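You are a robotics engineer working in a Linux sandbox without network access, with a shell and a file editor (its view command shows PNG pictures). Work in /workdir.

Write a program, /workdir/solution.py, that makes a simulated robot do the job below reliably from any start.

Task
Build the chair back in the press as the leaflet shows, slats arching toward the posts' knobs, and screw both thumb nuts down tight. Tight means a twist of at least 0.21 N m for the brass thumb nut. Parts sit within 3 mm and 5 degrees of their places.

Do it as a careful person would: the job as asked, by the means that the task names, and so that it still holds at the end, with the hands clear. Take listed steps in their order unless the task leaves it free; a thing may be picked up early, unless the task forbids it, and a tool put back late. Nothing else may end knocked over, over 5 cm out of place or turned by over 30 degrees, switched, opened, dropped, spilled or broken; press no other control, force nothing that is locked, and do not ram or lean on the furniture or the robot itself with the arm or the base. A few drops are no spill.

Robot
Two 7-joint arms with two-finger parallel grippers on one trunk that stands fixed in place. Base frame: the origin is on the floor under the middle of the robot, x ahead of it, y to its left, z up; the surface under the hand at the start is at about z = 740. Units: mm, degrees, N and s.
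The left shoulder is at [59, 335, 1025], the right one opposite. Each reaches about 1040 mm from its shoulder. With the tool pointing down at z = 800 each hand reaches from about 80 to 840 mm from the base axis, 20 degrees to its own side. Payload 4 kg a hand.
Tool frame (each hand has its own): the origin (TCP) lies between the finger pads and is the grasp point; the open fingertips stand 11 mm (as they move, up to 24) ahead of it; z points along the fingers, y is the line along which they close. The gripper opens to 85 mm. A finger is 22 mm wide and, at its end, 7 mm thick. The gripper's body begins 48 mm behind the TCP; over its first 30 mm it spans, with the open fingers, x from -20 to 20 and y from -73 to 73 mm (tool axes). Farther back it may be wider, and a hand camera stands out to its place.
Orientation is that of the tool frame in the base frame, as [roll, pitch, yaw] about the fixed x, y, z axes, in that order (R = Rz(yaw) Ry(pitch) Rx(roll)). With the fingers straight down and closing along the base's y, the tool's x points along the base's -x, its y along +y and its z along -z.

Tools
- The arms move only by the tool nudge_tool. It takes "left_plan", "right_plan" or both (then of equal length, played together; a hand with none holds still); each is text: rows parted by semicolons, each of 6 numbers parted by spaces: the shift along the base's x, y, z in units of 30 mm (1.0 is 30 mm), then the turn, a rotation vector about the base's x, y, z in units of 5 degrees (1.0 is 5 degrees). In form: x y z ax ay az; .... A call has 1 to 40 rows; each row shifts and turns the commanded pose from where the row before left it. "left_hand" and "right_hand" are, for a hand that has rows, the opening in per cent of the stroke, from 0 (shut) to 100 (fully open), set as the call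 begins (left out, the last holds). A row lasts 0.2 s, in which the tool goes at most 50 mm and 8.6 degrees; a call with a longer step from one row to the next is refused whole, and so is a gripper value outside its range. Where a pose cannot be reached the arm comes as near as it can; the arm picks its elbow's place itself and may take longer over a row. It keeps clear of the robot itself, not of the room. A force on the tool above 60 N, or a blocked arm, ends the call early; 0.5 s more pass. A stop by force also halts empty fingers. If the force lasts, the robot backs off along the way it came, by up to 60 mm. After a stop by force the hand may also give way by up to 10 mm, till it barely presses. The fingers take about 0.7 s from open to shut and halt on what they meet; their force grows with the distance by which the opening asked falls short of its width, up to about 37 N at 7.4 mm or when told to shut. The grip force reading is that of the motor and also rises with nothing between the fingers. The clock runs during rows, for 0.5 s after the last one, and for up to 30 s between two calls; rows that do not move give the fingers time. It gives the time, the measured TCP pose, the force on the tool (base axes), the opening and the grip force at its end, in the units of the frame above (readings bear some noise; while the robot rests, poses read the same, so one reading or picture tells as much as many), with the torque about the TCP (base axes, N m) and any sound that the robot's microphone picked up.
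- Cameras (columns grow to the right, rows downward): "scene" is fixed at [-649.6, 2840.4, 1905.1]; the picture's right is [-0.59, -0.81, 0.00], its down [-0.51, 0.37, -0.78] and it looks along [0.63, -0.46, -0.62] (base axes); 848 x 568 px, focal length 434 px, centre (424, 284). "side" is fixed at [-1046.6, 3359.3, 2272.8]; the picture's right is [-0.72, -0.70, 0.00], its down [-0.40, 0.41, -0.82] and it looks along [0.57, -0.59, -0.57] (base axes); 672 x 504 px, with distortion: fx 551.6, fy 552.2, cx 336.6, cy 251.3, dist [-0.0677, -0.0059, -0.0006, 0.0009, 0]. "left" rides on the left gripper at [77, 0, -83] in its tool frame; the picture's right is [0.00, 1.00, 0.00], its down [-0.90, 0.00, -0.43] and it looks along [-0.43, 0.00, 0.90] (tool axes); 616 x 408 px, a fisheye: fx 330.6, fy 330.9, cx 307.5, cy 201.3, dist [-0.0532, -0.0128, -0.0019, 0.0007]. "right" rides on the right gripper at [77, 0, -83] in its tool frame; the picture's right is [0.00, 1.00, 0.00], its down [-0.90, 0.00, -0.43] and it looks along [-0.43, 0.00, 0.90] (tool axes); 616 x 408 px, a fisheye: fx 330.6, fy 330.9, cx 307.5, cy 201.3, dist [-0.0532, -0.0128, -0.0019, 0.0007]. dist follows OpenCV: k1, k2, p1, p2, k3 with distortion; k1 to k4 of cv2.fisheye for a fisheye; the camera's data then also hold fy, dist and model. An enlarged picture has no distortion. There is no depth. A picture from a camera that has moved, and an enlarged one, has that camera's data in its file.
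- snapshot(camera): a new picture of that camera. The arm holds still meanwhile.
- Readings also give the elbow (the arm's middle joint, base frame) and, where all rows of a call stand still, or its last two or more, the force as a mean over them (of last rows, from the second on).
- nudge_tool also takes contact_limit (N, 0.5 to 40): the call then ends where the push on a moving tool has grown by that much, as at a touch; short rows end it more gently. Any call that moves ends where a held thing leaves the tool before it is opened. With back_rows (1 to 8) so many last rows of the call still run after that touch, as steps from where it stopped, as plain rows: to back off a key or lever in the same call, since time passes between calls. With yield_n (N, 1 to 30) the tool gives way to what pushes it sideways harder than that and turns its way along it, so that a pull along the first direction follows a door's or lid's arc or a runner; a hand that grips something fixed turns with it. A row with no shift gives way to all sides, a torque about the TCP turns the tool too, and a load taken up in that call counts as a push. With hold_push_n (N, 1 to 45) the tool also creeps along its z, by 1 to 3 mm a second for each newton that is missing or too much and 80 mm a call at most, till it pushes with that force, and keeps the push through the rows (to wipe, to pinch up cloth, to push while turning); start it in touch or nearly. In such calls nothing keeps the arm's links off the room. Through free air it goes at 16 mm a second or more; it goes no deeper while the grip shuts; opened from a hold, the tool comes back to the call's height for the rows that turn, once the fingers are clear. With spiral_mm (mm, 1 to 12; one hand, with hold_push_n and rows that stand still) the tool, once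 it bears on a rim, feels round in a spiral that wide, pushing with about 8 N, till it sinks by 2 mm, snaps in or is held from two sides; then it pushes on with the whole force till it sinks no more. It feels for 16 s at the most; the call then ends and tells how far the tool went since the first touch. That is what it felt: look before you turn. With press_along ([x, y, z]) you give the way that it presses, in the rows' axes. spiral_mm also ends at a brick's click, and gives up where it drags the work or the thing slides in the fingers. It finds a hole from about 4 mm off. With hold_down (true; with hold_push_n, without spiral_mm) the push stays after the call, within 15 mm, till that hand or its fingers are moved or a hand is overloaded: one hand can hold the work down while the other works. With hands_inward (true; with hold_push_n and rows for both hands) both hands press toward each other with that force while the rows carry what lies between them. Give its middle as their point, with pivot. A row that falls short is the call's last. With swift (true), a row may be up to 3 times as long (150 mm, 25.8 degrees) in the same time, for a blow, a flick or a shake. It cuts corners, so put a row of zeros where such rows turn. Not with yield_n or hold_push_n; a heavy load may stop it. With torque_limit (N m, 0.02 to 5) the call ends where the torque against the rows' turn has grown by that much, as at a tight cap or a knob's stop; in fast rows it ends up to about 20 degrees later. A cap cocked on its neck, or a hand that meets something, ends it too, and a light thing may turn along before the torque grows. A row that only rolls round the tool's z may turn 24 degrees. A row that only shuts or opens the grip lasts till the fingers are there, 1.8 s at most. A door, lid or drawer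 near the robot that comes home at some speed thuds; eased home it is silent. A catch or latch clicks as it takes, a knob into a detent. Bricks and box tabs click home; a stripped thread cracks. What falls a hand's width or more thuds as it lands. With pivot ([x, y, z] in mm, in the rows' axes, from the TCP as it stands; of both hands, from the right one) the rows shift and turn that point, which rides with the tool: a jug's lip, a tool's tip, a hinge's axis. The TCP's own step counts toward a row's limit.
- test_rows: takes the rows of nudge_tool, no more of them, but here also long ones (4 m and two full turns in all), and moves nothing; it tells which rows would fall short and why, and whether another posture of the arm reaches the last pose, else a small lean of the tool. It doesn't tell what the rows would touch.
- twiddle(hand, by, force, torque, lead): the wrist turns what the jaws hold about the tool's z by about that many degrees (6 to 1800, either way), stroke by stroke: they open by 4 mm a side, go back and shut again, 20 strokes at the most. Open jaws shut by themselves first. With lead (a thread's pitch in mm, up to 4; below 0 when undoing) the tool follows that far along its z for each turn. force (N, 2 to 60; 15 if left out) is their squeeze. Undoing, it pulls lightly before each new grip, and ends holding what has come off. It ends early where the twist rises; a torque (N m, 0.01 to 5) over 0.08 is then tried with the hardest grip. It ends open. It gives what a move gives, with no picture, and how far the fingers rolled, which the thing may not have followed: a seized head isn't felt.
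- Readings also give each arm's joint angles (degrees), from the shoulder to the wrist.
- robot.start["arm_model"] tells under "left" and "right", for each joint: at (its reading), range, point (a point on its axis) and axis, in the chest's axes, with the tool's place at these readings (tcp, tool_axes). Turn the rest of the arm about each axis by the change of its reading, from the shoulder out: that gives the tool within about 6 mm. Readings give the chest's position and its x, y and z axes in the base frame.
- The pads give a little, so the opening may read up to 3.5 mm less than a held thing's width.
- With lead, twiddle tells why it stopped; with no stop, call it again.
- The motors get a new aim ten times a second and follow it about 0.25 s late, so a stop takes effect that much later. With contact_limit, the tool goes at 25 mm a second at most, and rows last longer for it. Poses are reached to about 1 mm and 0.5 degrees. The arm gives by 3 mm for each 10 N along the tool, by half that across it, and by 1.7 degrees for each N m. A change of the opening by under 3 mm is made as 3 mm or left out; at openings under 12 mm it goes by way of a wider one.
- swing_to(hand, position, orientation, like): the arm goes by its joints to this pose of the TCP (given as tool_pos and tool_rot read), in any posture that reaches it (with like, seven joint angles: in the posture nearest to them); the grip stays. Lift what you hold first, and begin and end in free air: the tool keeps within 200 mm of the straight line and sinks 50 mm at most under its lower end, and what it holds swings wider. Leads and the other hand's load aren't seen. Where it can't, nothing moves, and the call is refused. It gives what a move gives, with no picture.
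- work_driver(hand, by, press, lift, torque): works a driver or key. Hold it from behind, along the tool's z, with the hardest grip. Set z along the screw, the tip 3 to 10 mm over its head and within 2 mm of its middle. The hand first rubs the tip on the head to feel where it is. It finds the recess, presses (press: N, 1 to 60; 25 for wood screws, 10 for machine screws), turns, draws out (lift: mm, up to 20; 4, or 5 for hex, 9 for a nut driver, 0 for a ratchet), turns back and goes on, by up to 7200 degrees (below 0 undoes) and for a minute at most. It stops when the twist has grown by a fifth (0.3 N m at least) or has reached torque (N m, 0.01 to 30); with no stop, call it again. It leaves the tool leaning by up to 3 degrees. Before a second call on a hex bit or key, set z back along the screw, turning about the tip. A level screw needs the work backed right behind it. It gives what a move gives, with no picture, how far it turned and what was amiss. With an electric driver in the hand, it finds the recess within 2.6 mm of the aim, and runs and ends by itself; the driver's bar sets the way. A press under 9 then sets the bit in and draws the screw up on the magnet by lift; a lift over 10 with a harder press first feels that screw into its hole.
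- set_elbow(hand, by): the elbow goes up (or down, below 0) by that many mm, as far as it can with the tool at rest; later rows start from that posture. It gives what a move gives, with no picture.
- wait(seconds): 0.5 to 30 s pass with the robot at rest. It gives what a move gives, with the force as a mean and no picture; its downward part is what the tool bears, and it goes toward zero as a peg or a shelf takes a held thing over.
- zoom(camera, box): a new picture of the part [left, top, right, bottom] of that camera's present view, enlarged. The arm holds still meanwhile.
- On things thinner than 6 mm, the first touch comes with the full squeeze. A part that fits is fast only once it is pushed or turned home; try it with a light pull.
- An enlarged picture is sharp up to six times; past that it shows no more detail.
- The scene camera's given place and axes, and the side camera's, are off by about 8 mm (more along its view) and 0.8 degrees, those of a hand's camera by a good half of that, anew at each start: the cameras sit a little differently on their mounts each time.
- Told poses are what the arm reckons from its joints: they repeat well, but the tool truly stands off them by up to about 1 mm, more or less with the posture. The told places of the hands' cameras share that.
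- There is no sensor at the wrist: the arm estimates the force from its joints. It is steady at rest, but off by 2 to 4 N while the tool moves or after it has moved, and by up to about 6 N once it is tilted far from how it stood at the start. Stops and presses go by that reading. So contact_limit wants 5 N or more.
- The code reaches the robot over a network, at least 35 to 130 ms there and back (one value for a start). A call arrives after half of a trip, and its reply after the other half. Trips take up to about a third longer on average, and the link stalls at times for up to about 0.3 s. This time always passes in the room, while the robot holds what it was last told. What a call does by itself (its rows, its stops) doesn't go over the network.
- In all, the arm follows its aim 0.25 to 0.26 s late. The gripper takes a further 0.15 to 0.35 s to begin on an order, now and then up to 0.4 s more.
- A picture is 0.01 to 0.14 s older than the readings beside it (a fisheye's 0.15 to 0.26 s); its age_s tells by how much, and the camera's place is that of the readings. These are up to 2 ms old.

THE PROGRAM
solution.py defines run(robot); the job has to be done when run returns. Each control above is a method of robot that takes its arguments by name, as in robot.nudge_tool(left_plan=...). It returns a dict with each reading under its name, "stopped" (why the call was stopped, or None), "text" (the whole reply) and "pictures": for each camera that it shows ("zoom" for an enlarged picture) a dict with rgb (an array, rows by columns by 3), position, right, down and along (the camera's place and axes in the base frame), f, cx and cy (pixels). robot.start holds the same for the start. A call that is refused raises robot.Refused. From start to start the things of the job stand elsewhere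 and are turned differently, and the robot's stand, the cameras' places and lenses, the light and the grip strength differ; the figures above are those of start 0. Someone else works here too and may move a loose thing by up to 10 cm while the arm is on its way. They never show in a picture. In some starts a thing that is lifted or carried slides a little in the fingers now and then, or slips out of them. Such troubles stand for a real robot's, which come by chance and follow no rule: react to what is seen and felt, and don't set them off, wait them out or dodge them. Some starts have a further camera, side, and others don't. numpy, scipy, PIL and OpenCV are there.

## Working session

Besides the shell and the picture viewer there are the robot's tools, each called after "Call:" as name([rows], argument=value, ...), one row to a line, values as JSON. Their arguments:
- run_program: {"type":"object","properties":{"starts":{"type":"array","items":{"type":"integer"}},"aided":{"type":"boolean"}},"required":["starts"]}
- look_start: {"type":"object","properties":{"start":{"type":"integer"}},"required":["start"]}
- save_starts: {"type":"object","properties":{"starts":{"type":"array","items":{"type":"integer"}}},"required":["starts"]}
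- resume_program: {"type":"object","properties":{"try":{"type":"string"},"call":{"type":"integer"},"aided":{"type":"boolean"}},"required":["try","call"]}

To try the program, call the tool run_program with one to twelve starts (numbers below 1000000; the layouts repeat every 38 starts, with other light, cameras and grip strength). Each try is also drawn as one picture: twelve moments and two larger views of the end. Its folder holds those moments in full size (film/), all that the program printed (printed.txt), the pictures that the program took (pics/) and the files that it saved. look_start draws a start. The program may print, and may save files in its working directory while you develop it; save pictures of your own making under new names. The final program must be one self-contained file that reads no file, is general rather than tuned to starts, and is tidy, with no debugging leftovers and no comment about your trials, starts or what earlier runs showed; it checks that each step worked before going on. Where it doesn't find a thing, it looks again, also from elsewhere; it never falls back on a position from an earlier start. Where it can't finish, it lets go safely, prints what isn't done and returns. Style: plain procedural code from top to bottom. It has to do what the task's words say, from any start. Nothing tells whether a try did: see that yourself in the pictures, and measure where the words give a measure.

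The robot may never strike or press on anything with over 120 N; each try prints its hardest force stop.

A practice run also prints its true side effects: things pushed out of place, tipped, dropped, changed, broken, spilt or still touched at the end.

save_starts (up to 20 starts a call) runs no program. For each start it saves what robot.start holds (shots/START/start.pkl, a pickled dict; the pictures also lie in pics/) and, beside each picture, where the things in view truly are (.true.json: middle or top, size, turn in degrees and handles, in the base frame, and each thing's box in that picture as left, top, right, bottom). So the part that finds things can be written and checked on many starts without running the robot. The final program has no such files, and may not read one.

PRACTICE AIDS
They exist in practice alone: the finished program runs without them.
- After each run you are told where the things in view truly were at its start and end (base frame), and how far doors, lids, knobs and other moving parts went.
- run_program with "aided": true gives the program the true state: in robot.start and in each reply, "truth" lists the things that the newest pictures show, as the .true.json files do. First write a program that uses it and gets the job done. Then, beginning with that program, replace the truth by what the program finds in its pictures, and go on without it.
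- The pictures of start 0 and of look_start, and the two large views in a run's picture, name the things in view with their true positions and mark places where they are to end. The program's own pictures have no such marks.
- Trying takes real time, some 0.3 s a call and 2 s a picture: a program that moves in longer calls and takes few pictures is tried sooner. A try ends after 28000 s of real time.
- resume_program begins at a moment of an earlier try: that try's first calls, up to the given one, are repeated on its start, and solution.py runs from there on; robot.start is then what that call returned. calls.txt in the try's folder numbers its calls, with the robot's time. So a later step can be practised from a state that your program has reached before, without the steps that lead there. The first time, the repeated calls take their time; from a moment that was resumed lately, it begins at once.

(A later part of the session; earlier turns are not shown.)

```bash
cd /workdir && cat src/g_plan.py src/k_run.py src/j_screw.py
```

```text
# ---------------------------------------------------------------- choosing a grasp

THINGS = {}      # name -> pose of each thing whose place is known; a name begins with the thing's kind
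BACK_OFF, LIFT = 70.0, 50.0
Reach = namedtuple("Reach", "cost pose width track")


def kind_of(name):
    return name.split()[0]


def part_of(name):
    return PARTS[kind_of(name)]


def span_of(name):
    """How far a part reaches from its middle."""
    return np.linalg.norm(part_of(name)["points"], axis=1).max()


def stances_of(name):
    """For each outline that a part may show, the ways in which it then lies."""
    return {key: LYING.get(key, []) + ways for key, ways in UPSET.items() if kind_of(key) == kind_of(name)}


def ways_of(name):
    return [way for ways in stances_of(name).values() for way in ways]


def alike_nearest(name, place, pose):
    """Of the poses in which a part fills a place alike, the one that is turned most like the given pose."""
    return min(place @ part_of(name)["alike"], key=lambda each: size(gap(each, pose)[3:]))


def things_but(*names):
    return [(part_of(name), pose) for name, pose in THINGS.items() if name not in names]


def solid_blocks(*names):
    """The blocks that cover all known things but the named ones."""
    return [(place @ pose, half) for thing, place in things_but(*names) for pose, half in thing["blocks"]]


def blocks_but(*names):
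    """What the arms must keep clear of: the room round the press, and all known things but the named ones."""
    press = THINGS["press"]
    fixed = [block(-345, 600, -600, 1500, -120, 1.2), block(-1500, 1500, -700, -486, -700, 1500),
             block(115, 330, 395, 900, 0, 290), block(330, 500, -700, 1500, 0, 1500),
             block(-330, 330, 545, 1300, 0, 330)]
    if "rack" not in THINGS:
        fixed += [block(-400, 200, -500, 600, 0, 160), block(90, 330, -420, 120, 0, 290)]
    return [(press @ pose, half) for pose, half in fixed] + [block(-260, -110, -90, 90, 0, 2200)] + solid_blocks(*names)


def hand_room(poses, width, blocks):
    balls = hand_balls(width)
    return room_for(carried(poses, balls), balls[:, 3], blocks)


def pick_path(pose, lift=LIFT):
    return [pose @ shift(z=-BACK_OFF), pose, shift(z=lift) @ pose]


def place_path(pose, drop):
    return [shift(z=drop) @ pose, pose, pose @ shift(z=-BACK_OFF)]


def rough_costs(hand, name, poses, height, width, blocks, part_pose):
    """For tool poses at a part, a quick cost (infinite where the hand won't fit) and the opening to come with."""
    cost, wide = np.full(len(poses), np.inf), np.zeros(len(poses))
    reach = np.array([stretch(hand, p) for p in (poses, shift(z=height) @ poses, poses @ shift(z=-BACK_OFF))])
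    index = np.flatnonzero((reach.min(axis=0) > 262) & (reach.max(axis=0) < 729) & (poses[:, 2, 2] < -0.2))
    for some in (blocks[:1], blocks):
        if len(index):
            index = index[hand_room(poses[index], width, some) > 0]
    own = [(part_pose @ pose, half) for pose, half in part_of(name)["blocks"]]
    for extra in (6, 10, 16):
        if not len(index):
            break
        ways = [poses[index] @ shift(z=-back) for back in (0, 12, 25, 45)]
        spare = np.min([hand_room(way, width + extra, blocks) for way in ways], axis=0)
        index = index[(spare > 0) & (hand_room(poses[index], width + extra, own) > -1)]
        cost[index], wide[index] = (16 - extra) / 5, width + extra
    across = np.maximum(0, poses[:, 1, 3] * -SIDE[hand] - 60) / 200
    return cost + across + np.maximum(0, reach.max(axis=0) - 660) / 25 + np.maximum(0, 340 - reach.min(axis=0)) / 40, wide


def facing(hand, poses):
    """A small cost for tool poses whose camera is not on the side away from the shoulder."""
    away = unit((poses[:, :3, 3] - shoulder_of(hand)) * (1, 1, 0))
    return 0.5 * (1 - (unit(poses[:, :3, 0] * (1, 1, 0)) * away).sum(axis=1))


def reachable(hand, poses, costs, widths, path, height, blocks):
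    """Those of the likeliest tool poses at a part that the arm can come to and leave again."""
    order = [k for k in np.argsort(costs + facing(hand, poses))[:5] if np.isfinite(costs[k])]
    tried = [(k, *best_track(hand, path(poses[k], height), widths[k], blocks)) for k in order]
    return [Reach(costs[k] + cost, poses[k], widths[k], track) for k, cost, track in tried if track is not None]


def choose_grasp(name, start, goal, drop, grasps):
    """The best of the grasps for taking a part from a pose and lowering it by `drop` to its goal, or None."""
    alike, blocks, options = part_of(name)["alike"], blocks_but(name), []
    for hand, (grasp, width, cost) in itertools.product(HANDS, grasps):
        picks, places = start @ alike @ grasp, goal @ alike @ grasp
        if max(picks[:, 2, 2].min(), places[:, 2, 2].min()) < -0.2:
            pick_cost, pick_wide = rough_costs(hand, name, picks, LIFT, width, blocks, start)
            if np.isfinite(pick_cost.min()):
                place_cost, place_wide = rough_costs(hand, name, places, drop, width, blocks, goal)
                options.append((cost + pick_cost.min() + place_cost.min(), cost, hand, grasp, width,
                                (picks, pick_cost, pick_wide, pick_path, LIFT),
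                                (places, place_cost, place_wide, place_path, drop)))
    best = {"cost": np.inf}
    for count, (rough, cost, hand, grasp, width, *ends) in enumerate(sorted(options, key=lambda option: option[0])):
        if rough + 1.0 >= best["cost"] or (count > 12 and "hand" in best):
            break
        for pick, place in itertools.product(*(reachable(hand, *end, blocks) for end in ends)):
            total = cost + pick.cost + place.cost + effort(pick.track[-1], place.track[0]) * span_of(name) / 30000
            if total < best["cost"]:
                best = {"cost": total, "name": name, "hand": hand, "width": width, "held": inv(grasp),
                        "pick": pick.pose, "pick width": pick.width,
                        "goal": place.pose @ inv(grasp), "place width": place.width}
    return best if "hand" in best else None


def plan_move(name, start, goal, drop):
    return (choose_grasp(name, start, goal, drop, part_of(name)["grasps"])
            or choose_grasp(name, start, goal, drop, part_of(name)["odd"]))


def upset(name, pose, goal):
    """By how many degrees a part must be tipped to lie as it does at its goal."""
    return np.degrees(np.arccos(np.clip(((pose @ part_of(name)["alike"])[:, 2, :3] @ goal[2, :3]).max(), -1, 1)))


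def plan_roll(name, pose, goal, drop):
    """The hand, the tool's path and the pose after, for tipping a long part on the table toward its goal; or None."""
    roll, blocks, options = ROLLS.get(kind_of(name)), blocks_but(name), []
    if not roll or pose[2, 3] > TABLE + 18 or abs(pose[2, 0]) > 0.02:
        return None
    level = shift(*apply(pose, (roll.along, 0, 0))) @ turn(z=yaw_of(pose))
    _, across, height = apply(inv(level) @ pose, part_of(name)["solids"][0]).T
    for way in (1, -1):
        edge = level @ shift(0, -way * np.abs(across[height < height.min() + 2]).max(), height.min())
        *stroke, whole = (edge @ turn(x=way * x) @ inv(edge) for x in [*np.linspace(0, roll.sweep, 7), roll.angle])
        if upset(name, whole @ pose, goal) > upset(name, pose, goal) - 20 and not plan_move(name, whole @ pose, goal, drop):
            continue
        grasps = holds((0, 0, 0), (0, 180), roll.width, (-15, 0, 15, 30), roll.depths, liked=0)
        for hand, (grasp, _, cost) in itertools.product(HANDS, rolled(grasps, [way * roll.first])):
            path = [tipped @ level @ grasp for tipped in stroke]
            path = [path[0] @ shift(z=-BACK_OFF), *path, path[-1] @ shift(z=-BACK_OFF)]
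            cost += best_track(hand, path, roll.width + 7, blocks)[0] + max(0, -SIDE[hand] * level[1, 3]) / 100
            options += [(cost, hand, path, whole @ pose)] * bool(np.isfinite(cost))
    return min(options, key=lambda option: option[0])[1:] if options else None


def stopovers(name, way):
    """Poses in which a part could lie in this way on the table, those with most room round them first."""
    press, balls = THINGS["press"], part_of(name)["balls"]
    poses = np.array([press @ shift(x, y) @ turn(z=yaw) @ way for x in range(-300, -99, 25)
                      for y in range(-330, 331, 30) for yaw in CHANCE.uniform(0, 360, 4)])
    edge, half = block(-900, -365, -900, 900, 0, 900)
    spare = room_for(carried(poses, balls), balls[:, 3], blocks_but(name)[1:] + [(press @ edge, half)])
    order = np.argsort(np.abs(poses[:, 1, 3]) / 10 - spare + CHANCE.normal(0, 4, len(poses)))
    return poses[order[spare[order] > 15][:12]]


def plan_stopover(name, goal, drop):
    """A plan for laying a part down so that it can then be taken to its goal, or at least lies nearer its way up."""
    start, nearer = THINGS[name], None
    for way in sorted(ways_of(name), key=lambda way: upset(name, way, goal)):
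        gain = upset(name, start, goal) - upset(name, way, goal)
        for pose in stopovers(name, way) if gain > -30 else ():
            plan = plan_move(name, start, pose, LIFT)
            if plan and (plan_move(name, pose, goal, drop) or plan_roll(name, pose, goal, drop)):
                return plan
            if gain > 45:
                nearer = nearer or plan
    return nearer


# ---------------------------------------------------------------- bringing the hands into place


def look_at(hand, points, toward, distance, others=()):
    """Bring a free hand's camera to bear on the points, out of the other arm's way; tells whether it got there."""
    blocks = blocks_but()
    goal = viewpoint(hand, points, np.array(toward, float), distance, blocks, [joints(OTHER[hand]), *others])
    if goal is None or not travel(hand, goal, blocks):
        return False
    if opening(hand) < 80:
        grip(hand, 85)
    return True


def far_end(name, pose, hand):
    """The end of a long part that this hand's camera should watch: the lower one, or that on its side."""
    points = apply(pose, part_of(name)["points"])
    return points[np.argmax(0.2 * SIDE[hand] * points[:, 1] - points[:, 2])]


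def watch(hand, point, toward, others=()):
    return look_at(hand, point + box(-40, 40, -60, 60, -30, 50), np.multiply(toward, (1, SIDE[hand], 1)), 330, others)


def park(hand):
    return travel(hand, PARKED[hand], blocks_but())


def go(hand, path, width, name):
    """Bring a hand to where a path begins, in a posture from which it can follow it; the other arm makes way."""
    track, other = best_track(hand, path, width, blocks_but(name))[1], OTHER[hand]
    if track is None:
        raise Trouble(f"cannot reach there for the {kind_of(name)}")
    passed = np.vstack([np.linspace(joints(hand), track[0], 8)[1:], track])
    for attempt in range(3):
        if attempt or apart(hand, passed, width, LOAD[hand], [joints(other)]).min() < 25:
            if not park(other) and park(hand):
                park(other)
        if apart(hand, track, width, LOAD[hand], [joints(other)]).min() > 0 and travel(hand, track[0], blocks_but()):
            return track
    raise Trouble(f"found no free way for the {kind_of(name)}")
# ---------------------------------------------------------------- the job

# A step: its title in the leaflet, the kind of part and its place on the press; the last descent into that place and
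# the radius of the circles on the way in; the kinds of things that the part is lined up by, and within what radius;
# how far it falls when let go; whether what has been built is looked over first.
Step = namedtuple("Step", "title kind place descent wobble marks radius fall after_audit", defaults=(0, False))
LOWER, CHAIR = shift(0, -7, 42) @ turn(z=-90), ("press", "post", "rung", "slat")
STEPS = [
    Step("the lower post", "post", LOWER, 33, 0, CHAIR, 150),
    *(Step("the rungs", "rung", LOWER @ shift(x, 0, 69), 20, 1.5, ("post",), 45) for x in RUNG_HOLES[::-1]),
    *(Step("the slats", "slat", LOWER @ shift(x, 0, 69), 20, 1.5, ("post",), 45) for x in SLAT_SLOTS[::-1]),
    Step("the upper post", "post", LOWER @ shift(z=138) @ turn(x=180), 21, 0, CHAIR, 150, after_audit=True),
    *(Step("the saddles", "saddle", shift(0, y, 194) @ turn(z=90), 18, 0, CHAIR[1:], 70) for y in CRADLES[::-1]),
    Step("the bar", "bar", shift(z=216) @ turn(z=90), 48, 0.8, ("press",), 260, after_audit=True),
    *(Step("the washers", "washer", shift(0, y, 227.5), 18, 0.7, ("press",), 18, fall=10.5) for y in RODS[::-1]),
    *(Step("the thumb nuts", "nut", shift(0, y, NUT_START), 18, 0.7, ("press",), 18) for y in RODS[::-1])]


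def build():
    """Go through the leaflet's steps in their order; what is done already is passed over."""
    if "leaflet" not in THINGS:
        find_press()
    for step in STEPS:
        for _ in range(9):
            if not part_at(step):
                search()
                if step.after_audit:
                    audit("left")
                take_stock(step)
            if not part_at(step):
                install(step)
        if not part_at(step):
            raise Trouble(f"the {step.kind} did not stay in its place")
        if step.kind == "nut":
            screw(part_at(step), tighten=False)
    for step in (STEPS[-1], STEPS[-2], STEPS[-1]):
        screw(part_at(step), tighten=True)
    audit("left")


def run(robot):
    NOW.update(robot.start, robot=robot)
    mishaps = []
    while len(mishaps) < 20 and mishaps.count(mishaps[-1] if mishaps else None) < 4:
        try:
            build()
            print("The chair back is in the press and both thumb nuts are tight.")
            break
        except Trouble as trouble:
            mishaps.append((len(BUILT), str(trouble)))
            if HELD:
                free_hand()
    else:
        left = dict.fromkeys(step.title for step in STEPS if not part_at(step))
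        print(f"Not done: {', '.join([*left, 'tightening the nuts'])} ({mishaps[-1][1]}).")
    if "press" in THINGS:
        for hand in HANDS:
            park(hand)
# ---------------------------------------------------------------- screwing a nut down

PITCH, NUT_START, NUT_SEAT = 1.25, 243.4, 236.3      # the thread, and a nut's height before and after
NUT_GRIP, NUT_OPEN = 31.0, 42.0
TURNING = {}      # name -> how a nut is turned, and how far it has sunk


def stroke_poses(point, pitch, headings):
    hold = shift(x=5 * np.sin(np.radians(pitch)), z=5 - fingertip(NUT_GRIP))
    return [aim(point + 1.5 * UP, heading, pitch) @ hold for heading in headings]


def stroke_path(point, pitch, first, sweep):
    poses = stroke_poses(point, pitch, np.arange(first, first - sweep - 1, -15))
    return [poses[0] @ shift(z=-BACK_OFF)] + poses


def plan_strokes(name):
    """The hand, its lean, its first heading and the sweep by which a nut is best turned."""
    point, blocks, options = THINGS[name][:3, 3], blocks_but(name), []
    for hand, *stroke in itertools.product(HANDS, (0, 15, 30, 45), range(-180, 180, 30), (180, 120, 90, 60)):
        poses = np.array(stroke_path(point, *stroke))
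        reach = stretch(hand, poses)
        if 262 < reach.min() and reach.max() < 729:
            options.append((360 / stroke[2] + stroke[0] / 30 + max(0, reach.max() - 660) / 25 + facing(hand, poses).mean()
                            + max(0, -SIDE[hand] * point[1]) / 100, hand, stroke))
    best = (np.inf,)
    for rough, hand, stroke in sorted(options):
        if rough + 1.5 > best[0]:
            break
        best = min(best, (rough + best_track(hand, stroke_path(point, *stroke), NUT_OPEN, blocks)[0], hand, stroke))
    if not np.isfinite(best[0]):
        raise Trouble("found no way to turn a nut")
    return {"hand": best[1], "stroke": best[2], "sunk": 0.0}


def measure_nut(name, plan):
    """Note where the nut is, and how far it has sunk since it was first seen from this pose of the hand."""
    hand = plan["hand"]
    ways = np.vstack([across_view(planned_shot(hand), THINGS[name][:3, 3], 3), WAYS[5] * 15, WAYS[2] * 5])
    pose, sure, _ = fit(PARTS["nut"], THINGS[name], close_up(hand, name, THINGS[name]), ways, things_but(name))
    if sure < SURE - 0.12:
        if plan["sunk"] < 0.5:
            FALLEN.add(BUILT.pop(name).kind)
            forget(name)
        raise Trouble("a nut is not seen on its rod")
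    THINGS[name] = pose
    plan["sunk"] = plan.setdefault("top", pose[2, 3]) - pose[2, 3]


def slips(hand, poses):
    """Turn on in small steps; tells whether the nut stood against a hard twist while the jaws rode over a corner."""
    widths, twists = [], []
    for pose in poses:
        move(hand, [pose])
        widths.append(opening(hand))
        twists.append(NOW[hand + "_ft_torque"][2])
    rise, fall = (widths - np.minimum.accumulate(widths)).max(), (np.maximum.accumulate(widths) - widths).max()
    return min(rise, fall) >= 0.35 and np.ptp(twists) >= 0.25


def stroke(name, plan, feel):
    """One stroke with the jaws shut and back with them open; with `feel`, tells whether the nut is tight."""
    hand, (pitch, first, sweep), point = plan["hand"], plan["stroke"], THINGS[name][:3, 3]
    sinking = PITCH * sweep / 360
    forth = stroke_poses(point - sinking * UP, pitch, np.linspace(first, first - sweep, int(sweep / 8.5) + 2))
    grip(hand, 0)
    if not -4 < opening(hand) - NUT_GRIP < 2.5:
        grip(hand, NUT_OPEN)
        raise Trouble("could not get hold of a nut")
    tight = False
    if feel:
        move(hand, stroke_poses(point, pitch, np.linspace(first, first - sweep + 48, int(sweep / 8.5) + 2))[1:])
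        tight = slips(hand, stroke_poses(point, pitch, np.linspace(first - sweep + 42, first - sweep, 8)))
    else:
        move(hand, forth[1:], rest=1)
    grip(hand, NUT_OPEN)
    move(hand, forth[-2::-1], rest=1)
    THINGS[name] = shift(z=-sinking * (not tight)) @ THINGS[name]
    return tight


def approach_nut(name, plan):
    hand = plan["hand"]
    path = stroke_path(THINGS[name][:3, 3], *plan["stroke"])
    go(hand, path, NUT_OPEN, name)
    grip(hand, NUT_OPEN)
    if move(hand, [path[1]], 25, rest=1, contact_limit=10):
        raise Trouble("the fingers met something at a nut")


def screw(name, tighten):
    """Turn a nut down to just above its seat, or on until it is tight."""
    plan = TURNING.get(name) or TURNING.setdefault(name, plan_strokes(name))
    hand, (_, _, sweep), depth = plan["hand"], plan["stroke"], NUT_START - NUT_SEAT
    if plan["sunk"] > depth - 1.5 and not tighten:
        return
    approach_nut(name, plan)
    try:
        for _ in range(16):
            measure_nut(name, plan)
            strokes = int((depth - 0.5 - plan["sunk"]) / PITCH * 360 / sweep)
            if strokes < 1 and not tighten:
                return
            for _ in range(int(np.clip(strokes, 1, 720 // sweep))):
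                if not can_follow(hand, stroke_path(THINGS[name][:3, 3], *plan["stroke"])[1:], NUT_OPEN, blocks_but(name)):
                    move(hand, [AIM[hand] @ shift(z=-BACK_OFF)], 100)
                    approach_nut(name, plan)
                if stroke(name, plan, strokes < 1):
                    return
        raise Trouble("a nut did not come down tight")
    finally:
        grip(hand, NUT_OPEN)
        move(hand, [AIM[hand] @ shift(z=-BACK_OFF)], 100)
```

```bash
cd /workdir && cat src/e_parts.py src/c_fit.py src/z_log.py
```

```text
# ---------------------------------------------------------------- the parts, each in its own frame

TABLE = 740.0
RUNG_HOLES, SLAT_SLOTS = (-167.0, -107.0, -47.0), (18.3, 78.3, 138.3)      # along a post, from its middle
CRADLES, RODS, ROD_TOP = (-115.0, 130.0), (-240.0, 240.0), 248.0            # on the press, from its middle


def block(x0, x1, y0, y1, z0, z1):
    return shift((x0 + x1) / 2, (y0 + y1) / 2, (z0 + z1) / 2), np.array([x1 - x0, y1 - y0, z1 - z0]) / 2


def holds(point, headings, width, pitches, depths, cost=0.0, liked=15):
    """Grasps (tool pose, width, cost) round a point, which the fingertips pass by one of the depths."""
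    return [(aim(point, heading, pitch) @ shift(x=5 * np.sin(np.radians(pitch)), z=depth - fingertip(width)), width,
             cost + ((pitch - liked) / 45) ** 2 + (depths[0] - depth) / 8)
            for heading in headings for pitch in pitches for depth in depths]


def odd_holds(point, headings, width, depths):
    """Grasps from all round the line along which the fingers close, for a part that lies otherwise than it should."""
    return [(aim(point, heading, pitch) @ shift(x=x, z=depth - fingertip(width)), width,
             2 + abs(x) / 8 + (depths[0] - depth) / 6)
            for heading in headings for pitch in range(0, 360, 10) for x in (-8, -4, 0, 4, 8) for depth in depths]


def rolled(grasps, angles):
    return [(turn(x=angle) @ pose, width, cost) for angle in angles for pose, width, cost in grasps]


def part(solids, marks, grasps, turns=(0,), flips=(0,), spacing=1.5, odd=()):
    """A part's shape with the blocks and balls that cover it, its grasps and the turns that leave it alike."""
    out = shape(solids, marks, spacing)
    out["blocks"] = [block(*np.c_[points.min(axis=0), points.max(axis=0)].ravel()) for points in solids]
    low, high = np.vstack(solids).min(axis=0), np.vstack(solids).max(axis=0)
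    cells = np.ceil((high - low) / max(min(high - low), 14) - 0.2).clip(1).astype(int)
    out["balls"] = np.array([[*(low + (np.array(cell) + 0.5) * (high - low) / cells), size((high - low) / cells) / 2.3]
                             for cell in np.ndindex(*cells)])
    return dict(out, grasps=grasps, odd=odd, alike=np.array([turn(z=z) @ turn(x=x) for z in turns for x in flips]))


def make_press():
    solids = [box(-39.5, 39.5, -269.5, 269.5, 0, 19.6)]
    for y in CRADLES:
        solids.append(box(-25, 25, y - 13.8, y + 13.8, 19.6, 28))
        solids += [np.array([[side * x, y + end, z] for end in (-13.8, 13.8)
                             for x, z in ((14.35, 28), (25, 28), (25, 55), (17.35, 55), (14.35, 52))]) for side in (1, -1)]
    for y, side in ((-214.3, -1), (200.8, 1)):
        solids.append(np.array([[x, y + side * out, z] for x in (-15, 15)
                                for out, z in ((0, 19.6), (14, 19.6), (14, 50), (3.4, 50), (0, 46.6))]))
    solids += [lathe([(4, 26), (4, ROD_TOP - 1.2), (2.8, ROD_TOP)], 0, y) for y in RODS]
    return part(solids, (), [], spacing=2.0)


def make_post():
    body = np.array([[x + way * inset, a * y, b * z] for x, way in ((-207, 1), (173, -1))
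                     for inset, y, z in ((0, 14, 9), (3.5, 9, 14)) for a in (1, -1) for b in (1, -1)])
    knob = lathe([(6.2, 177.3), (11, 184.6), (11.5, 191.5), (8, 200.5), (3, 206.5)])[:, ::-1]
    marks = [ring(r, z, x) for x in RUNG_HOLES for r, z in ((5, 12.4), (6.6, 14))]
    marks += [rectangle(13.1 + out, 3.1 + out, 12.4 + out, x) for x in SLAT_SLOTS for out in (0, 1.6)]
    faces = [grasp for x in (-12, -50, 25)
             for grasp in holds((x, 0, 0), (0, 180), 28, range(-30, 71, 10), (11, 7), abs(x + 12) / 30)]
    bevels = holds((-12, 0, 0), (0, 180), 32.5, range(-20, 21, 10), (7, 4), 2.0, liked=0)
    return part([body, knob], marks, rolled(faces, range(0, 360, 90)) + rolled(bevels, range(45, 360, 90)), spacing=2.0)


def make_rung():
    half = [(4.0, 69), (4.75, 68.2), (4.76, 55), (5.7, 35), (6.35, 15)]
    grasps = holds((0, 0, 55), (0,), 10.5, range(-55, 66, 10), (12, 5), liked=5)
    return part([lathe(half + [(6.5, 0)] + [(r, -z) for r, z in half])], (), grasps, range(0, 360, 15), (0, 180),
                odd=odd_holds((0, 0, 50), (0,), 10.5, (9, 4)))


def make_slat():
    body = np.array([[x, y, 53 * z] for z in np.linspace(-1, 1, 13) for y in (-3, 3)
                     for x in (-12.5, 12.5 + 12.6 * np.cos(z * np.pi / 2))])
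    tenons = [np.vstack([rectangle(12.4, 3, 53 * end), rectangle(12.4, 3, 68.2 * end), rectangle(11.6, 2.2, 69 * end)])
              for end in (1, -1)]
    grasps = holds((0, 0, 54), (0, 180), 6, range(-30, 61, 10), (12,), liked=5)
    grasps += holds((0, 0, 62), (90, -90), 25, range(-55, 66, 10), (6, 4), cost=1.0)
    odd = odd_holds((0, 0, 60), (90, -90), 25, (5, 1.5)) + odd_holds((0, 0, 54), (0, 180), 6, (9,))
    return part([body] + tenons, (), grasps, flips=(0, 180), odd=odd)


def make_saddle():
    solids = [box(-14, 14, -25, 25, 0, 12), box(-14, 14, 14.5, 25, -12, 0), box(-14, 14, -25, -14.5, -12, 0)]
    grasps = holds((0, 0, 2), (0,), 50, range(-20, 61, 10), (10, 6))
    grasps += holds((0, 0, 9), (90,), 28, range(-20, 61, 10), (6, 3), cost=0.5)
    odd = odd_holds((0, 0, 1), (0,), 50, (9, 5)) + odd_holds((0, 0, 6), (90,), 28, (8, 4))
    return part(solids, (), grasps, (0, 180), odd=odd)


def make_bar():
    grasps = [grasp for x in (0, -40, 40)
              for grasp in holds((x, 0, 0), (0,), 30, (*range(-30, 51, 10), 54, 57), (7, 4, 1), abs(x) / 25)]
    marks = [ring(5, 10 * side, x)[::side] for x in RODS for side in (1, -1)]
    return part([box(-260, 260, -15, 15, -10, 10)], marks, grasps, (0, 180), (0, 180), 2.0,
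                rolled(holds((0, 0, 0), (0,), 20, range(-30, 51, 10), (7, 1)), (90,)))


def make_washer():
    grasps = holds((0, 0, 0), (0,), 24, range(-30, 66, 10), (5,), liked=35)
    return part([lathe([(12, -1.5), (12, 1.5)])], [ring(4.5, 1.5), ring(4.5, -1.5)[::-1]], grasps, range(0, 360, 15), (0, 180),
                1.0, odd_holds((0, 0, 0), (0,), 24, (2, 0, -1)))


def make_nut():
    solids = [lathe([(16, -2.5), (16, 7.5)], sides=12), lathe([(9, -7.5), (9, -2.5)])]
    grasps = holds((0, 0, 1), (15,), 31, range(-30, 66, 10), (6, 3), liked=25)
    return part(solids, [ring(4.3, 7.5), ring(4.3, -7.5)[::-1]], grasps, range(0, 360, 30), spacing=1.0,
                odd=odd_holds((0, 0, 2.5), (15,), 31, (6, 3)))


def make_leaflet():
    """A card that leans back on an easel, from the middle of its foot."""
    lean = turn(y=26)
    out = part([np.vstack([apply(lean, box(0, 1, -210, 210, 0, 300)), rectangle(70, 210, 0, 75)])], (), [], spacing=6.0)
    pose, half = block(-4, 140, -214, 214, -10, 305)
    return dict(out, blocks=[(lean @ pose, half)])


def make_fingers():
    """The outlines that a hand's camera sees on the wide open fingers, in the tool's frame."""
    lines = [np.array([[x, 42.75, z] for x, z in ((-11, -26.3), (11, -26.3), (11, 9.2), (9, 11.2), (-9, 11.2), (-11, 9.2))]),
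             np.array([[11, y, z] for y, z in ((44.3, -26.3), (49.4, -26.3), (49.4, 8), (44.3, 8))]),
             np.array([[x, y, -26.3] for x, y in ((11, 42.75), (-11, 42.75), (-11, 44.3), (11, 44.3))])]
    return shape([], lines + [line[::-1] * (1, -1, 1) for line in lines], 1.5)


PARTS = {"fingers": make_fingers(), "press": make_press(), "post": make_post(), "rung": make_rung(), "slat": make_slat(),
         "saddle": make_saddle(), "bar": make_bar(), "washer": make_washer(), "nut": make_nut(), "leaflet": make_leaflet(),
         "rack": part([np.vstack([box(-62.5, 62.5, -80, 80, 0, 20), rectangle(60.5, 78, 22)])], (), [], spacing=2.0),
         "rest": part([box(-60, 60, -30, 30, 0, 3), box(-41, -29, -22, 22, 3, 15), box(29, 41, -22, 22, 3, 15)],
                      (), [], (0, 180))}
LYING = {      # how things are laid out on the table
    "rack": [turn(z=0), turn(z=180)], "rest": [turn(z=0)], "bar": [shift(z=10)], "saddle": [shift(z=12)],
    "nut": [shift(z=7.5)], "post": [turn(z=z) @ shift(17, 0, 14) @ turn(x=x) for z in (0, 180) for x in (0, 180)]}
UPSET = {      # how else parts may come to lie; upended, they have another outline
    "rung": [shift(z=6.5) @ turn(y=90)],
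    "slat": [shift(z=3) @ turn(z=90) @ turn(x=90)],
    "washer": [shift(z=1.5)],
    "nut": [shift(z=7.5) @ turn(x=180)],
    "nut upended": [turn(z=z) @ shift(-2.5, 0, 15.5) @ turn(y=90) @ turn(z=15) for z in (0, 180)],
    "saddle": [shift(z=12) @ turn(x=180), shift(z=14) @ turn(y=90), shift(z=14) @ turn(y=-90)],
    "saddle upended": [turn(z=z) @ shift(z=25) @ turn(x=90) for z in range(0, 360, 90)],
    "bar": [],
    "bar upended": [shift(z=15) @ turn(x=90)],
    "post": [shift(17, 0, 14) @ turn(x=x) for x in (90, -90)]
    + [turn(z=z) @ shift(17, 0, 16.3) @ turn(x=135) for z in (0, 180)]}

# How a long part is tipped over an edge: where along it and how wide and deep it is gripped, the tool's first lean and
# its sweep, and the angle by which the part then comes to rest.
Roll = namedtuple("Roll", "along width depths first sweep angle")
ROLLS = {"post": Roll(188, 23, (4, 2.5), -23, 45, 45), "bar": Roll(0, 20, (-3,), 0, 55, 90)}
# ---------------------------------------------------------------- fitting shapes to pictures

MOUNT_ERROR = {"left": np.zeros(6), "right": np.zeros(6)}
SURE = 0.45      # how sure a fit must be to count


def camera_of(shot, error=None):
    """The true pose of the camera that took a picture: x to the right, y down, z along its view."""
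    error = MOUNT_ERROR[shot["hand"]] if error is None else error
    return shot["told"] @ frame(error[:3], error[3:])


def project(shot, points, error=None):
    local = apply(inv(camera_of(shot, error)), points)
    if shot.get("model") != "fisheye":
        return local[..., :2] / np.maximum(local[..., 2:], 1.0) * shot["f"] + (shot["cx"], shot["cy"])
    radius = np.maximum(np.hypot(local[..., 0], local[..., 1]), 1e-9)
    angle = np.minimum(np.arctan2(radius, local[..., 2]), 1.5)
    bent = angle * np.polyval(np.r_[shot["dist"][::-1], 1.0], angle ** 2)
    return local[..., :2] * (bent / radius)[..., None] * (shot["f"], shot["fy"]) + (shot["cx"], shot["cy"])


def in_picture(shot, points):
    pixels, ahead = project(shot, points), unit(apply(inv(camera_of(shot)), points))[..., 2]
    return ((pixels > 3) & (pixels < np.array(shot["size"]) - 4)).all(axis=-1) & (ahead > 0.55)


def hidden(points, eye, things):
    """Which of the points cannot be seen from the eye for the things (shape, pose) in between."""
    out = np.zeros(len(points), bool)
    starts = points + 3.0 * unit(eye - points)
    for part, pose in things:
        back = inv(pose)
        start, end = apply(back, starts), apply(back, eye)
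        for planes in part["planes"]:
            near = start @ planes[:, :3].T + planes[:, 3] + 0.05
            far = end @ planes[:, :3].T + planes[:, 3] + 0.05
            cross = near / np.where(np.abs(near - far) < 1e-9, 1e-9, near - far)
            enter = np.where(near > 0, np.where(far > 0, 2.0, cross), 0.0).max(axis=1)
            leave = np.where((near <= 0) & (far > 0), cross, 1.0).min(axis=1)
            out |= enter < leave
    return out


def behind(points, eye, balls):
    """Which of the points lie behind any of the balls (x, y, z, radius), seen from the eye."""
    ahead = unit(points - eye) @ (balls[:, :3] - eye).T
    passed = ((balls[:, :3] - eye) ** 2).sum(axis=1) - ahead ** 2 < balls[:, 3] ** 2
    return (passed & (ahead > 0) & (ahead < np.linalg.norm(points - eye, axis=1)[:, None])).any(axis=1)


def visible_edges(part, pose, shot, others):
    """Indices of the part's edge samples that should show in the picture, and how plainly each should."""
    eye = camera_of(shot)[:3, 3]
    view = unit(apply(inv(pose), eye) - part["points"])
    one, two = (view * part["one"]).sum(axis=1), (view * part["two"]).sum(axis=1)
    outline = (one > 0) != (two > 0)
    crease = part["sharp"] & (np.minimum(one, two) > 0.12)
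    index = np.flatnonzero((outline | crease) & (np.abs((view * part["along"]).sum(axis=1)) < 0.995))
    points = apply(pose, part["points"][index])
    clear = in_picture(shot, points) & ~behind(points, eye, shot["arms"])
    index = index[clear][~hidden(points[clear], eye, [(part, pose)] + list(others))]
    return index, np.select([outline[index], one[index] == two[index]], [1.0, 0.5], 0.15)


def edge_profiles(part, pose, shot, others, reach):
    """How much the picture looks like an edge at offsets (mm) across each visible edge sample."""
    index, plain = visible_edges(part, pose, shot, others)
    if len(index) < 3:
        return None
    points = apply(pose, part["points"][index])
    pixels = project(shot, points)
    along = unit(project(shot, points + 0.3 * part["along"][index] @ pose[:3, :3].T) - pixels)
    across = along[:, ::-1] * (1, -1)
    ray = points - camera_of(shot)[:3, 3]
    aside = unit(np.cross(ray, part["along"][index] @ pose[:3, :3].T))
    scale = np.abs(((project(shot, points + aside) - pixels) * across).sum(axis=1))
    pitch = max(0.7 / np.median(scale), reach / 60)
    offsets = np.arange(-np.ceil(reach / pitch) - 4, np.ceil(reach / pitch) + 5) * pitch
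    line = pixels[:, None] + across[:, None] * (offsets[None] * scale[:, None])[..., None]
    colour = 0.0
    for slide in (-1.2, -0.6, 0.0, 0.6, 1.2):
        spot = (line + along[:, None] * np.maximum(1.0, 0.5 * scale)[:, None, None] * slide).astype(np.float32)
        colour = colour + cv2.remap(shot["tone"], spot[..., 0], spot[..., 1], cv2.INTER_LINEAR,
                                    borderMode=cv2.BORDER_REPLICATE) / 5
    slope = np.linalg.norm(gaussian_filter1d(colour, 1.2, axis=1, order=1), axis=2)
    peak = (slope[:, 1:-1] > slope[:, :-2]) & (slope[:, 1:-1] >= slope[:, 2:])
    rows, columns = np.nonzero(peak)
    before, here, after = (slope[rows, columns + k] for k in range(3))
    where = offsets[columns + 1] + pitch * 0.5 * (before - after) / (before - 2 * here + after)
    strength = here ** 2 / (here ** 2 + 0.03 ** 2)
    keep = strength > 0.05
    return {"shot": shot, "local": part["points"][index], "pixels": pixels, "across": across / scale[:, None],
            "rows": rows[keep], "where": where[keep], "strength": strength[keep], "pitch": pitch, "plain": plain}


def offsets_of(profile, pose, error=None):
    """How far (mm) each sample would move across its edge with the part at this pose."""
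    moved = project(profile["shot"], apply(pose, profile["local"]), error) - profile["pixels"]
    return (moved * profile["across"]).sum(axis=1)


def pull_of(profile, offsets, width):
    """For each sample, the way to the best edge near its offset and how much that edge counts."""
    away = profile["where"] - offsets[profile["rows"]]
    weight = profile["strength"] * np.exp(-0.5 * (away / max(width, 0.8 * profile["pitch"])) ** 2)
    order = np.argsort(weight)
    way, best = np.zeros(len(offsets)), np.zeros(len(offsets))
    way[profile["rows"][order]], best[profile["rows"][order]] = away[order], weight[order]
    return way, best


def scan(profiles, slopes, steps, width):
    """The edge support at each of many small steps of the pose."""
    support = np.zeros(len(steps))
    for profile, slope in zip(profiles, slopes):
        cell = max(width, profile["pitch"]) / 2
        half = int(np.abs(profile["where"]).max(initial=1.0) / cell) + 6
        table = np.zeros((len(slope), 2 * half + 1), np.float32)
        for k in range(-4, 5):
            column = np.round(profile["where"] / cell).astype(int) + k
            value = profile["strength"] * np.exp(-0.125 * (column - profile["where"] / cell) ** 2)
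            np.maximum.at(table, (profile["rows"], column + half), value)
        some = np.arange(0, len(slope), 1 + len(slope) // 400)
        column = np.clip(np.round(slope[some] @ steps.T / cell).astype(int) + half, 0, 2 * half)
        support += table[some[:, None], column].sum(axis=0) * len(slope) / len(some)
    return support


def fit(part, pose, shots, free, others=(), scanned=3):
    """Fit a part's pose to pictures; gives the pose, how sure it is (0 to 1) and the evidence in all.

    `free` holds the ways in which the pose may be off: rows of shift and turn in base axes, each
    as long as the largest error expected. The first `scanned` of them are searched through. The
    first two are shifts, and it is sure only if the edges that fix either of them were found."""
    free = np.array(free, float)
    total = np.zeros(len(free))
    for width in (None, 0.6, 0.35, 0.2):
        reach = 2.5
        if width is None:
            corners = part["points"]
            spans = np.array([np.linalg.norm(apply(nudged(pose, way), corners) - apply(pose, corners), axis=1).max()
                              for way in free[:scanned]])
            reach = max(reach, size(spans))
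        profiles = [p for p in (edge_profiles(part, pose, shot, others, reach) for shot in shots) if p]
        if not profiles:
            return pose, 0.0, -np.inf
        slopes = [np.array([offsets_of(p, nudged(pose, 0.01 * way)) * 100 for way in free]).T for p in profiles]
        step = np.zeros(len(free))
        if width is None:
            width = max(0.5, float(spans.prod() / 1200) ** (1 / scanned))
            axes = [np.linspace(-1, 1, 2 * int(np.ceil(span / width)) + 1) for span in spans]
            steps = np.zeros((int(np.prod([len(a) for a in axes])), len(free)))
            steps[:, :scanned] = np.array(np.meshgrid(*axes)).reshape(scanned, -1).T
            support = scan(profiles, slopes, steps, width)
            step = steps[np.argmax(support * (1 - 0.03 * (steps ** 2).sum(axis=1)))]
        for _ in range(6):
            pulls = [pull_of(p, slope @ step, width) for p, slope in zip(profiles, slopes)]
            way, weight = np.hstack([w for w, _ in pulls]), np.hstack([w for _, w in pulls])
            slope = np.vstack(slopes)
            step = step + np.linalg.solve(slope.T @ (slope * weight[:, None]) + 2 * np.eye(len(free)),
                                          slope.T @ (way * weight) - 2 * (total + step))
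        pose, total = nudged(pose, step @ free), total + step
    found = np.hstack([pull_of(p, slope @ step, 0.5)[1] for p, slope in zip(profiles, slopes)])
    plain = np.hstack([p["plain"] for p in profiles])
    fixing = np.vstack(slopes)[:, :2] / np.linalg.norm(free[:2, :3], axis=1).clip(1) * np.sqrt(plain)[:, None]
    shares = np.linalg.solve(fixing.T @ fixing + 2 * np.eye(2), fixing.T @ (fixing * found[:, None]) + np.eye(2))
    return pose, float(np.linalg.eigvals(shares).real.min()), float((found - 0.35) @ plain)


def fit_near_or_far(part, pose, shots, ways, others):
    """Fit a part that is most likely close to the pose; `ways` gives the ways for a spread (mm)."""
    near, far = (fit(part, pose, shots, ways(spread), others) for spread in (4, 13))
    return far if far[1] > SURE and far[2] > near[2] + 0.1 * abs(near[2]) + 6 else near
# ---- dev logging
import pickle, time, traceback
np.set_printoptions(precision=2, suppress=True, linewidth=200)
LOGF=[None]; NCALL=[0]; NFIT=[0]; TRUE={}; T0=time.time()
def log(*a):
    if LOGF[0] is None: LOGF[0]=open('log.txt','w')
    print(*a,file=LOGF[0],flush=True)
def ps(p): return '(%.1f %.1f %.1f y%.1f t%.1f)'%(*p[:3,3],yaw_of(p),tilt_of(p))
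_call = call
def call(control, **a):
    try: r = _call(control, **a)
    except NOW['robot'].Refused as e:
        log('   REFUSED',control,e,{k:np.round(v).tolist() for k,v in a.items() if k in('position','orientation','like','box')}); raise
    NCALL[0]+=1
    h = a.get('hand') or ('left' if 'left_plan' in a else 'right' if 'right_plan' in a else None)
    if h:
        opts={k:v for k,v in a.items() if k not in ('hand','left_plan','right_plan','position','orientation','like')}
        ex=[l for l in r['text'].split('\n') if l and not l.startswith(('left_','right_','clock','chest','left joints','right joints','stops so','hardest press'))]
        log('   #%d %.0fs %s %s'%(NCALL[0],r['clock'],control[:5],h[0]), r[h+'_tool_pos'], r[h+'_tool_rot'], 'F', r[h+'_force'], 'T',r[h+'_ft_torque'],'w', r[h+'_gripper_width'], 'J', [int(v) for v in r[h+'_joint angles']], {k:(round(v,2) if isinstance(v,float) else v) for k,v in opts.items()} or '', ('STOP ' if r['stopped'] else '')+' | '.join(ex)[:300])
    return r
_as_shot=as_shot
def as_shot(picture,hand):
    s=_as_shot(picture,hand); s['call']=NCALL[0]; s['truth']=NOW.get('truth'); return s
KINDS={'ash chair post':'post','short oak rung':'rung','arched cherry slat':'slat','walnut saddle block':'saddle','press bar':'bar','steel washer':'washer','brass thumb nut':'nut','parts block':'rack','washer rest':'rest'}
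def nearest_truth(pose,shots,kind=None):
    best=None
    for s in shots:
        for t in s.get('truth') or []:
            if kind and KINDS.get(t['name'])!=kind: continue
            c=pose[:3,3]+(6.3*pose[:3,0] if 'slat' in t['name'] else 0); d=c-t['centre']
            if best is None or size(d)<best[0]: best=(size(d),d,t)
    return '' if best is None or best[0]>150 else 'true %s d%s y%s t%s'%(KINDS.get(best[2]['name'],best[2]['name']),best[1].round(1),best[2]['yaw'],best[2]['tilt'])
_fit=fit
def fit(part,pose,shots,free,others=(),scanned=3):
    import sys
    t=time.time(); r=_fit(part,pose,shots,free,others,scanned); f=sys._getframe(1)
    while f.f_code.co_name.startswith('<') or f.f_code.co_name in('fit_near_or_far','fits_at'): f=f.f_back
    name=next((v for v in (f.f_locals.get('each'),f.f_locals.get('name')) if isinstance(v,str)),''); NFIT[0]+=1
    log('  fit%d %s %s %s sure %.2f ev %.0f moved %s -> %s %s [%.1fs]'%(NFIT[0],f.f_code.co_name,name,''.join(s['hand'][0] for s in shots),r[1],r[2],gap(pose,r[0]).round(1),ps(r[0]),nearest_truth(r[0],shots,kind_of(name)) if name and f.f_code.co_name!='bearings' else '',time.time()-t))
    for s in shots:
        if not s.get('saved'):
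            pickle.dump({k:v for k,v in s.items() if k!='tone'},open('shot%d%s.pkl'%(s['call'],s['hand'][0]),'wb')); s['saved']=1
    key=lambda p: next((k for k,v in PARTS.items() if v is p),None) or {k:v for k,v in p.items()}
    pickle.dump(dict(part=key(part),pose=pose,shots=[('%d%s'%(s['call'],s['hand'][0]),s['told'],s['arms']) for s in shots],free=free,others=[(key(p),q) for p,q in others],scanned=scanned,result=r,mount={k:v.copy() for k,v in MOUNT_ERROR.items()}),open('fit%d.pkl'%NFIT[0],'wb'))
    return r
def traced(name,show=lambda a,r:''):
    fn=globals()[name]
    def wrap(*a,**k):
        t=time.time()
        try: r=fn(*a,**k)
        except Trouble as e:
            log('  !! %s raised %r'%(name,e)); raise
        log(' %s %s [%.1fs]'%(name,show(a,r),time.time()-t)); return r
    globals()[name]=wrap
traced('look_over',lambda a,r:ps(THINGS[a[0]])+' up %s %s'%(THINGS[a[0]][:3,2].round(1),nearest_truth(THINGS[a[0]],[NOW],'post'))); traced('roll_over'); traced('plan_roll',lambda a,r:'none' if r is None else r[0]+ps(r[2]))
traced('calibrate',lambda a,r:'%s %s %s'%(ps(THINGS['press']),MOUNT_ERROR['right'],MOUNT_ERROR['left']))
traced('choose_grasp',lambda a,r:a[0]+(' none' if r is None else ' %s cost %.1f w%g/%g/%g pick %s place %s'%(r['hand'],r['cost'],r['width'],r['pick width'],r['place width'],ps(r['pick']@turn(x=180)),ps(r['goal']@inv(r['held'])@turn(x=180)))))
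traced('look_at',lambda a,r:'%s %s cost %.1f'%(a[0],r,view_cost(a[0],tool(a[0])[None],a[1],np.array(a[2],float),a[3])[0]))
traced('route',lambda a,r:'%s %s'%(a[0],None if r is None else len(r)))
traced('plan_drag',lambda a,r:'%s %s %s'%(r[0],ps(r[1][1]),r[2])); traced('go',lambda a,r:a[0]); traced('search'); traced('take'); traced('put'); traced('free_hand'); traced('set_down'); traced('audit'); traced('hunt',lambda a,r:ps(THINGS[a[0]])); traced('look_round',lambda a,r:'none' if r is None else ps(r)); traced('put_back'); traced('goes_in',lambda a,r:str(r)); traced('examine',lambda a,r:'none' if r is None else ps(r)); traced('plan_stopover',lambda a,r:'none' if r is None else ps(r['goal'])); traced('build')
traced('sits',lambda a,r:'%s %s %s'%(a[0],r,gap(a[2],a[1]).round(1)))
traced('plan_strokes',lambda a,r:str(r)); traced('measure_nut',lambda a,r:'sunk %.2f'%a[1]['sunk']); traced('stroke',lambda a,r:'%s %s'%(a[2],r)); traced('screw')
def save_state():
    state=dict(THINGS=THINGS,BUILT={n:[k for k,s in enumerate(STEPS) if s is t][0] for n,t in BUILT.items()},RIDERS=RIDERS,MOUNT_ERROR=MOUNT_ERROR,AIM=AIM,LAST_SEEN=LAST_SEEN,FALLEN=FALLEN,TURNING=TURNING,LENS={h:{k:v for k,v in l.items() if k not in('rgb','tone','truth')} for h,l in LENS.items()},NOW={k:v for k,v in NOW.items() if k not in('robot','pictures','truth')})
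    pickle.dump(state,open('state%d.pkl'%NCALL[0],'wb'))
_search=search
def search():
    save_state()
    log('=== %d built, at call %d clock %.0f real %.0f missing %s'%(len(BUILT),NCALL[0],NOW['clock'],time.time()-T0,missing()))
    if len(BUILT)>=STOP_AFTER: raise SystemExit
    return _search()
_swing=swing
def swing(hand,goal):
    r=_swing(hand,goal)
    if not r: log('  SWING OFF',hand,goal.round(),joints(hand).round())
    return r
STOP_AFTER=99
_run=run
def run(robot):
    try: _run(robot)
    except SystemExit: pass
    except Exception: log(traceback.format_exc()); print(traceback.format_exc()[-600:])
    log('=== end clock %.0f real %.0f'%(NOW['clock'],time.time()-T0))
```

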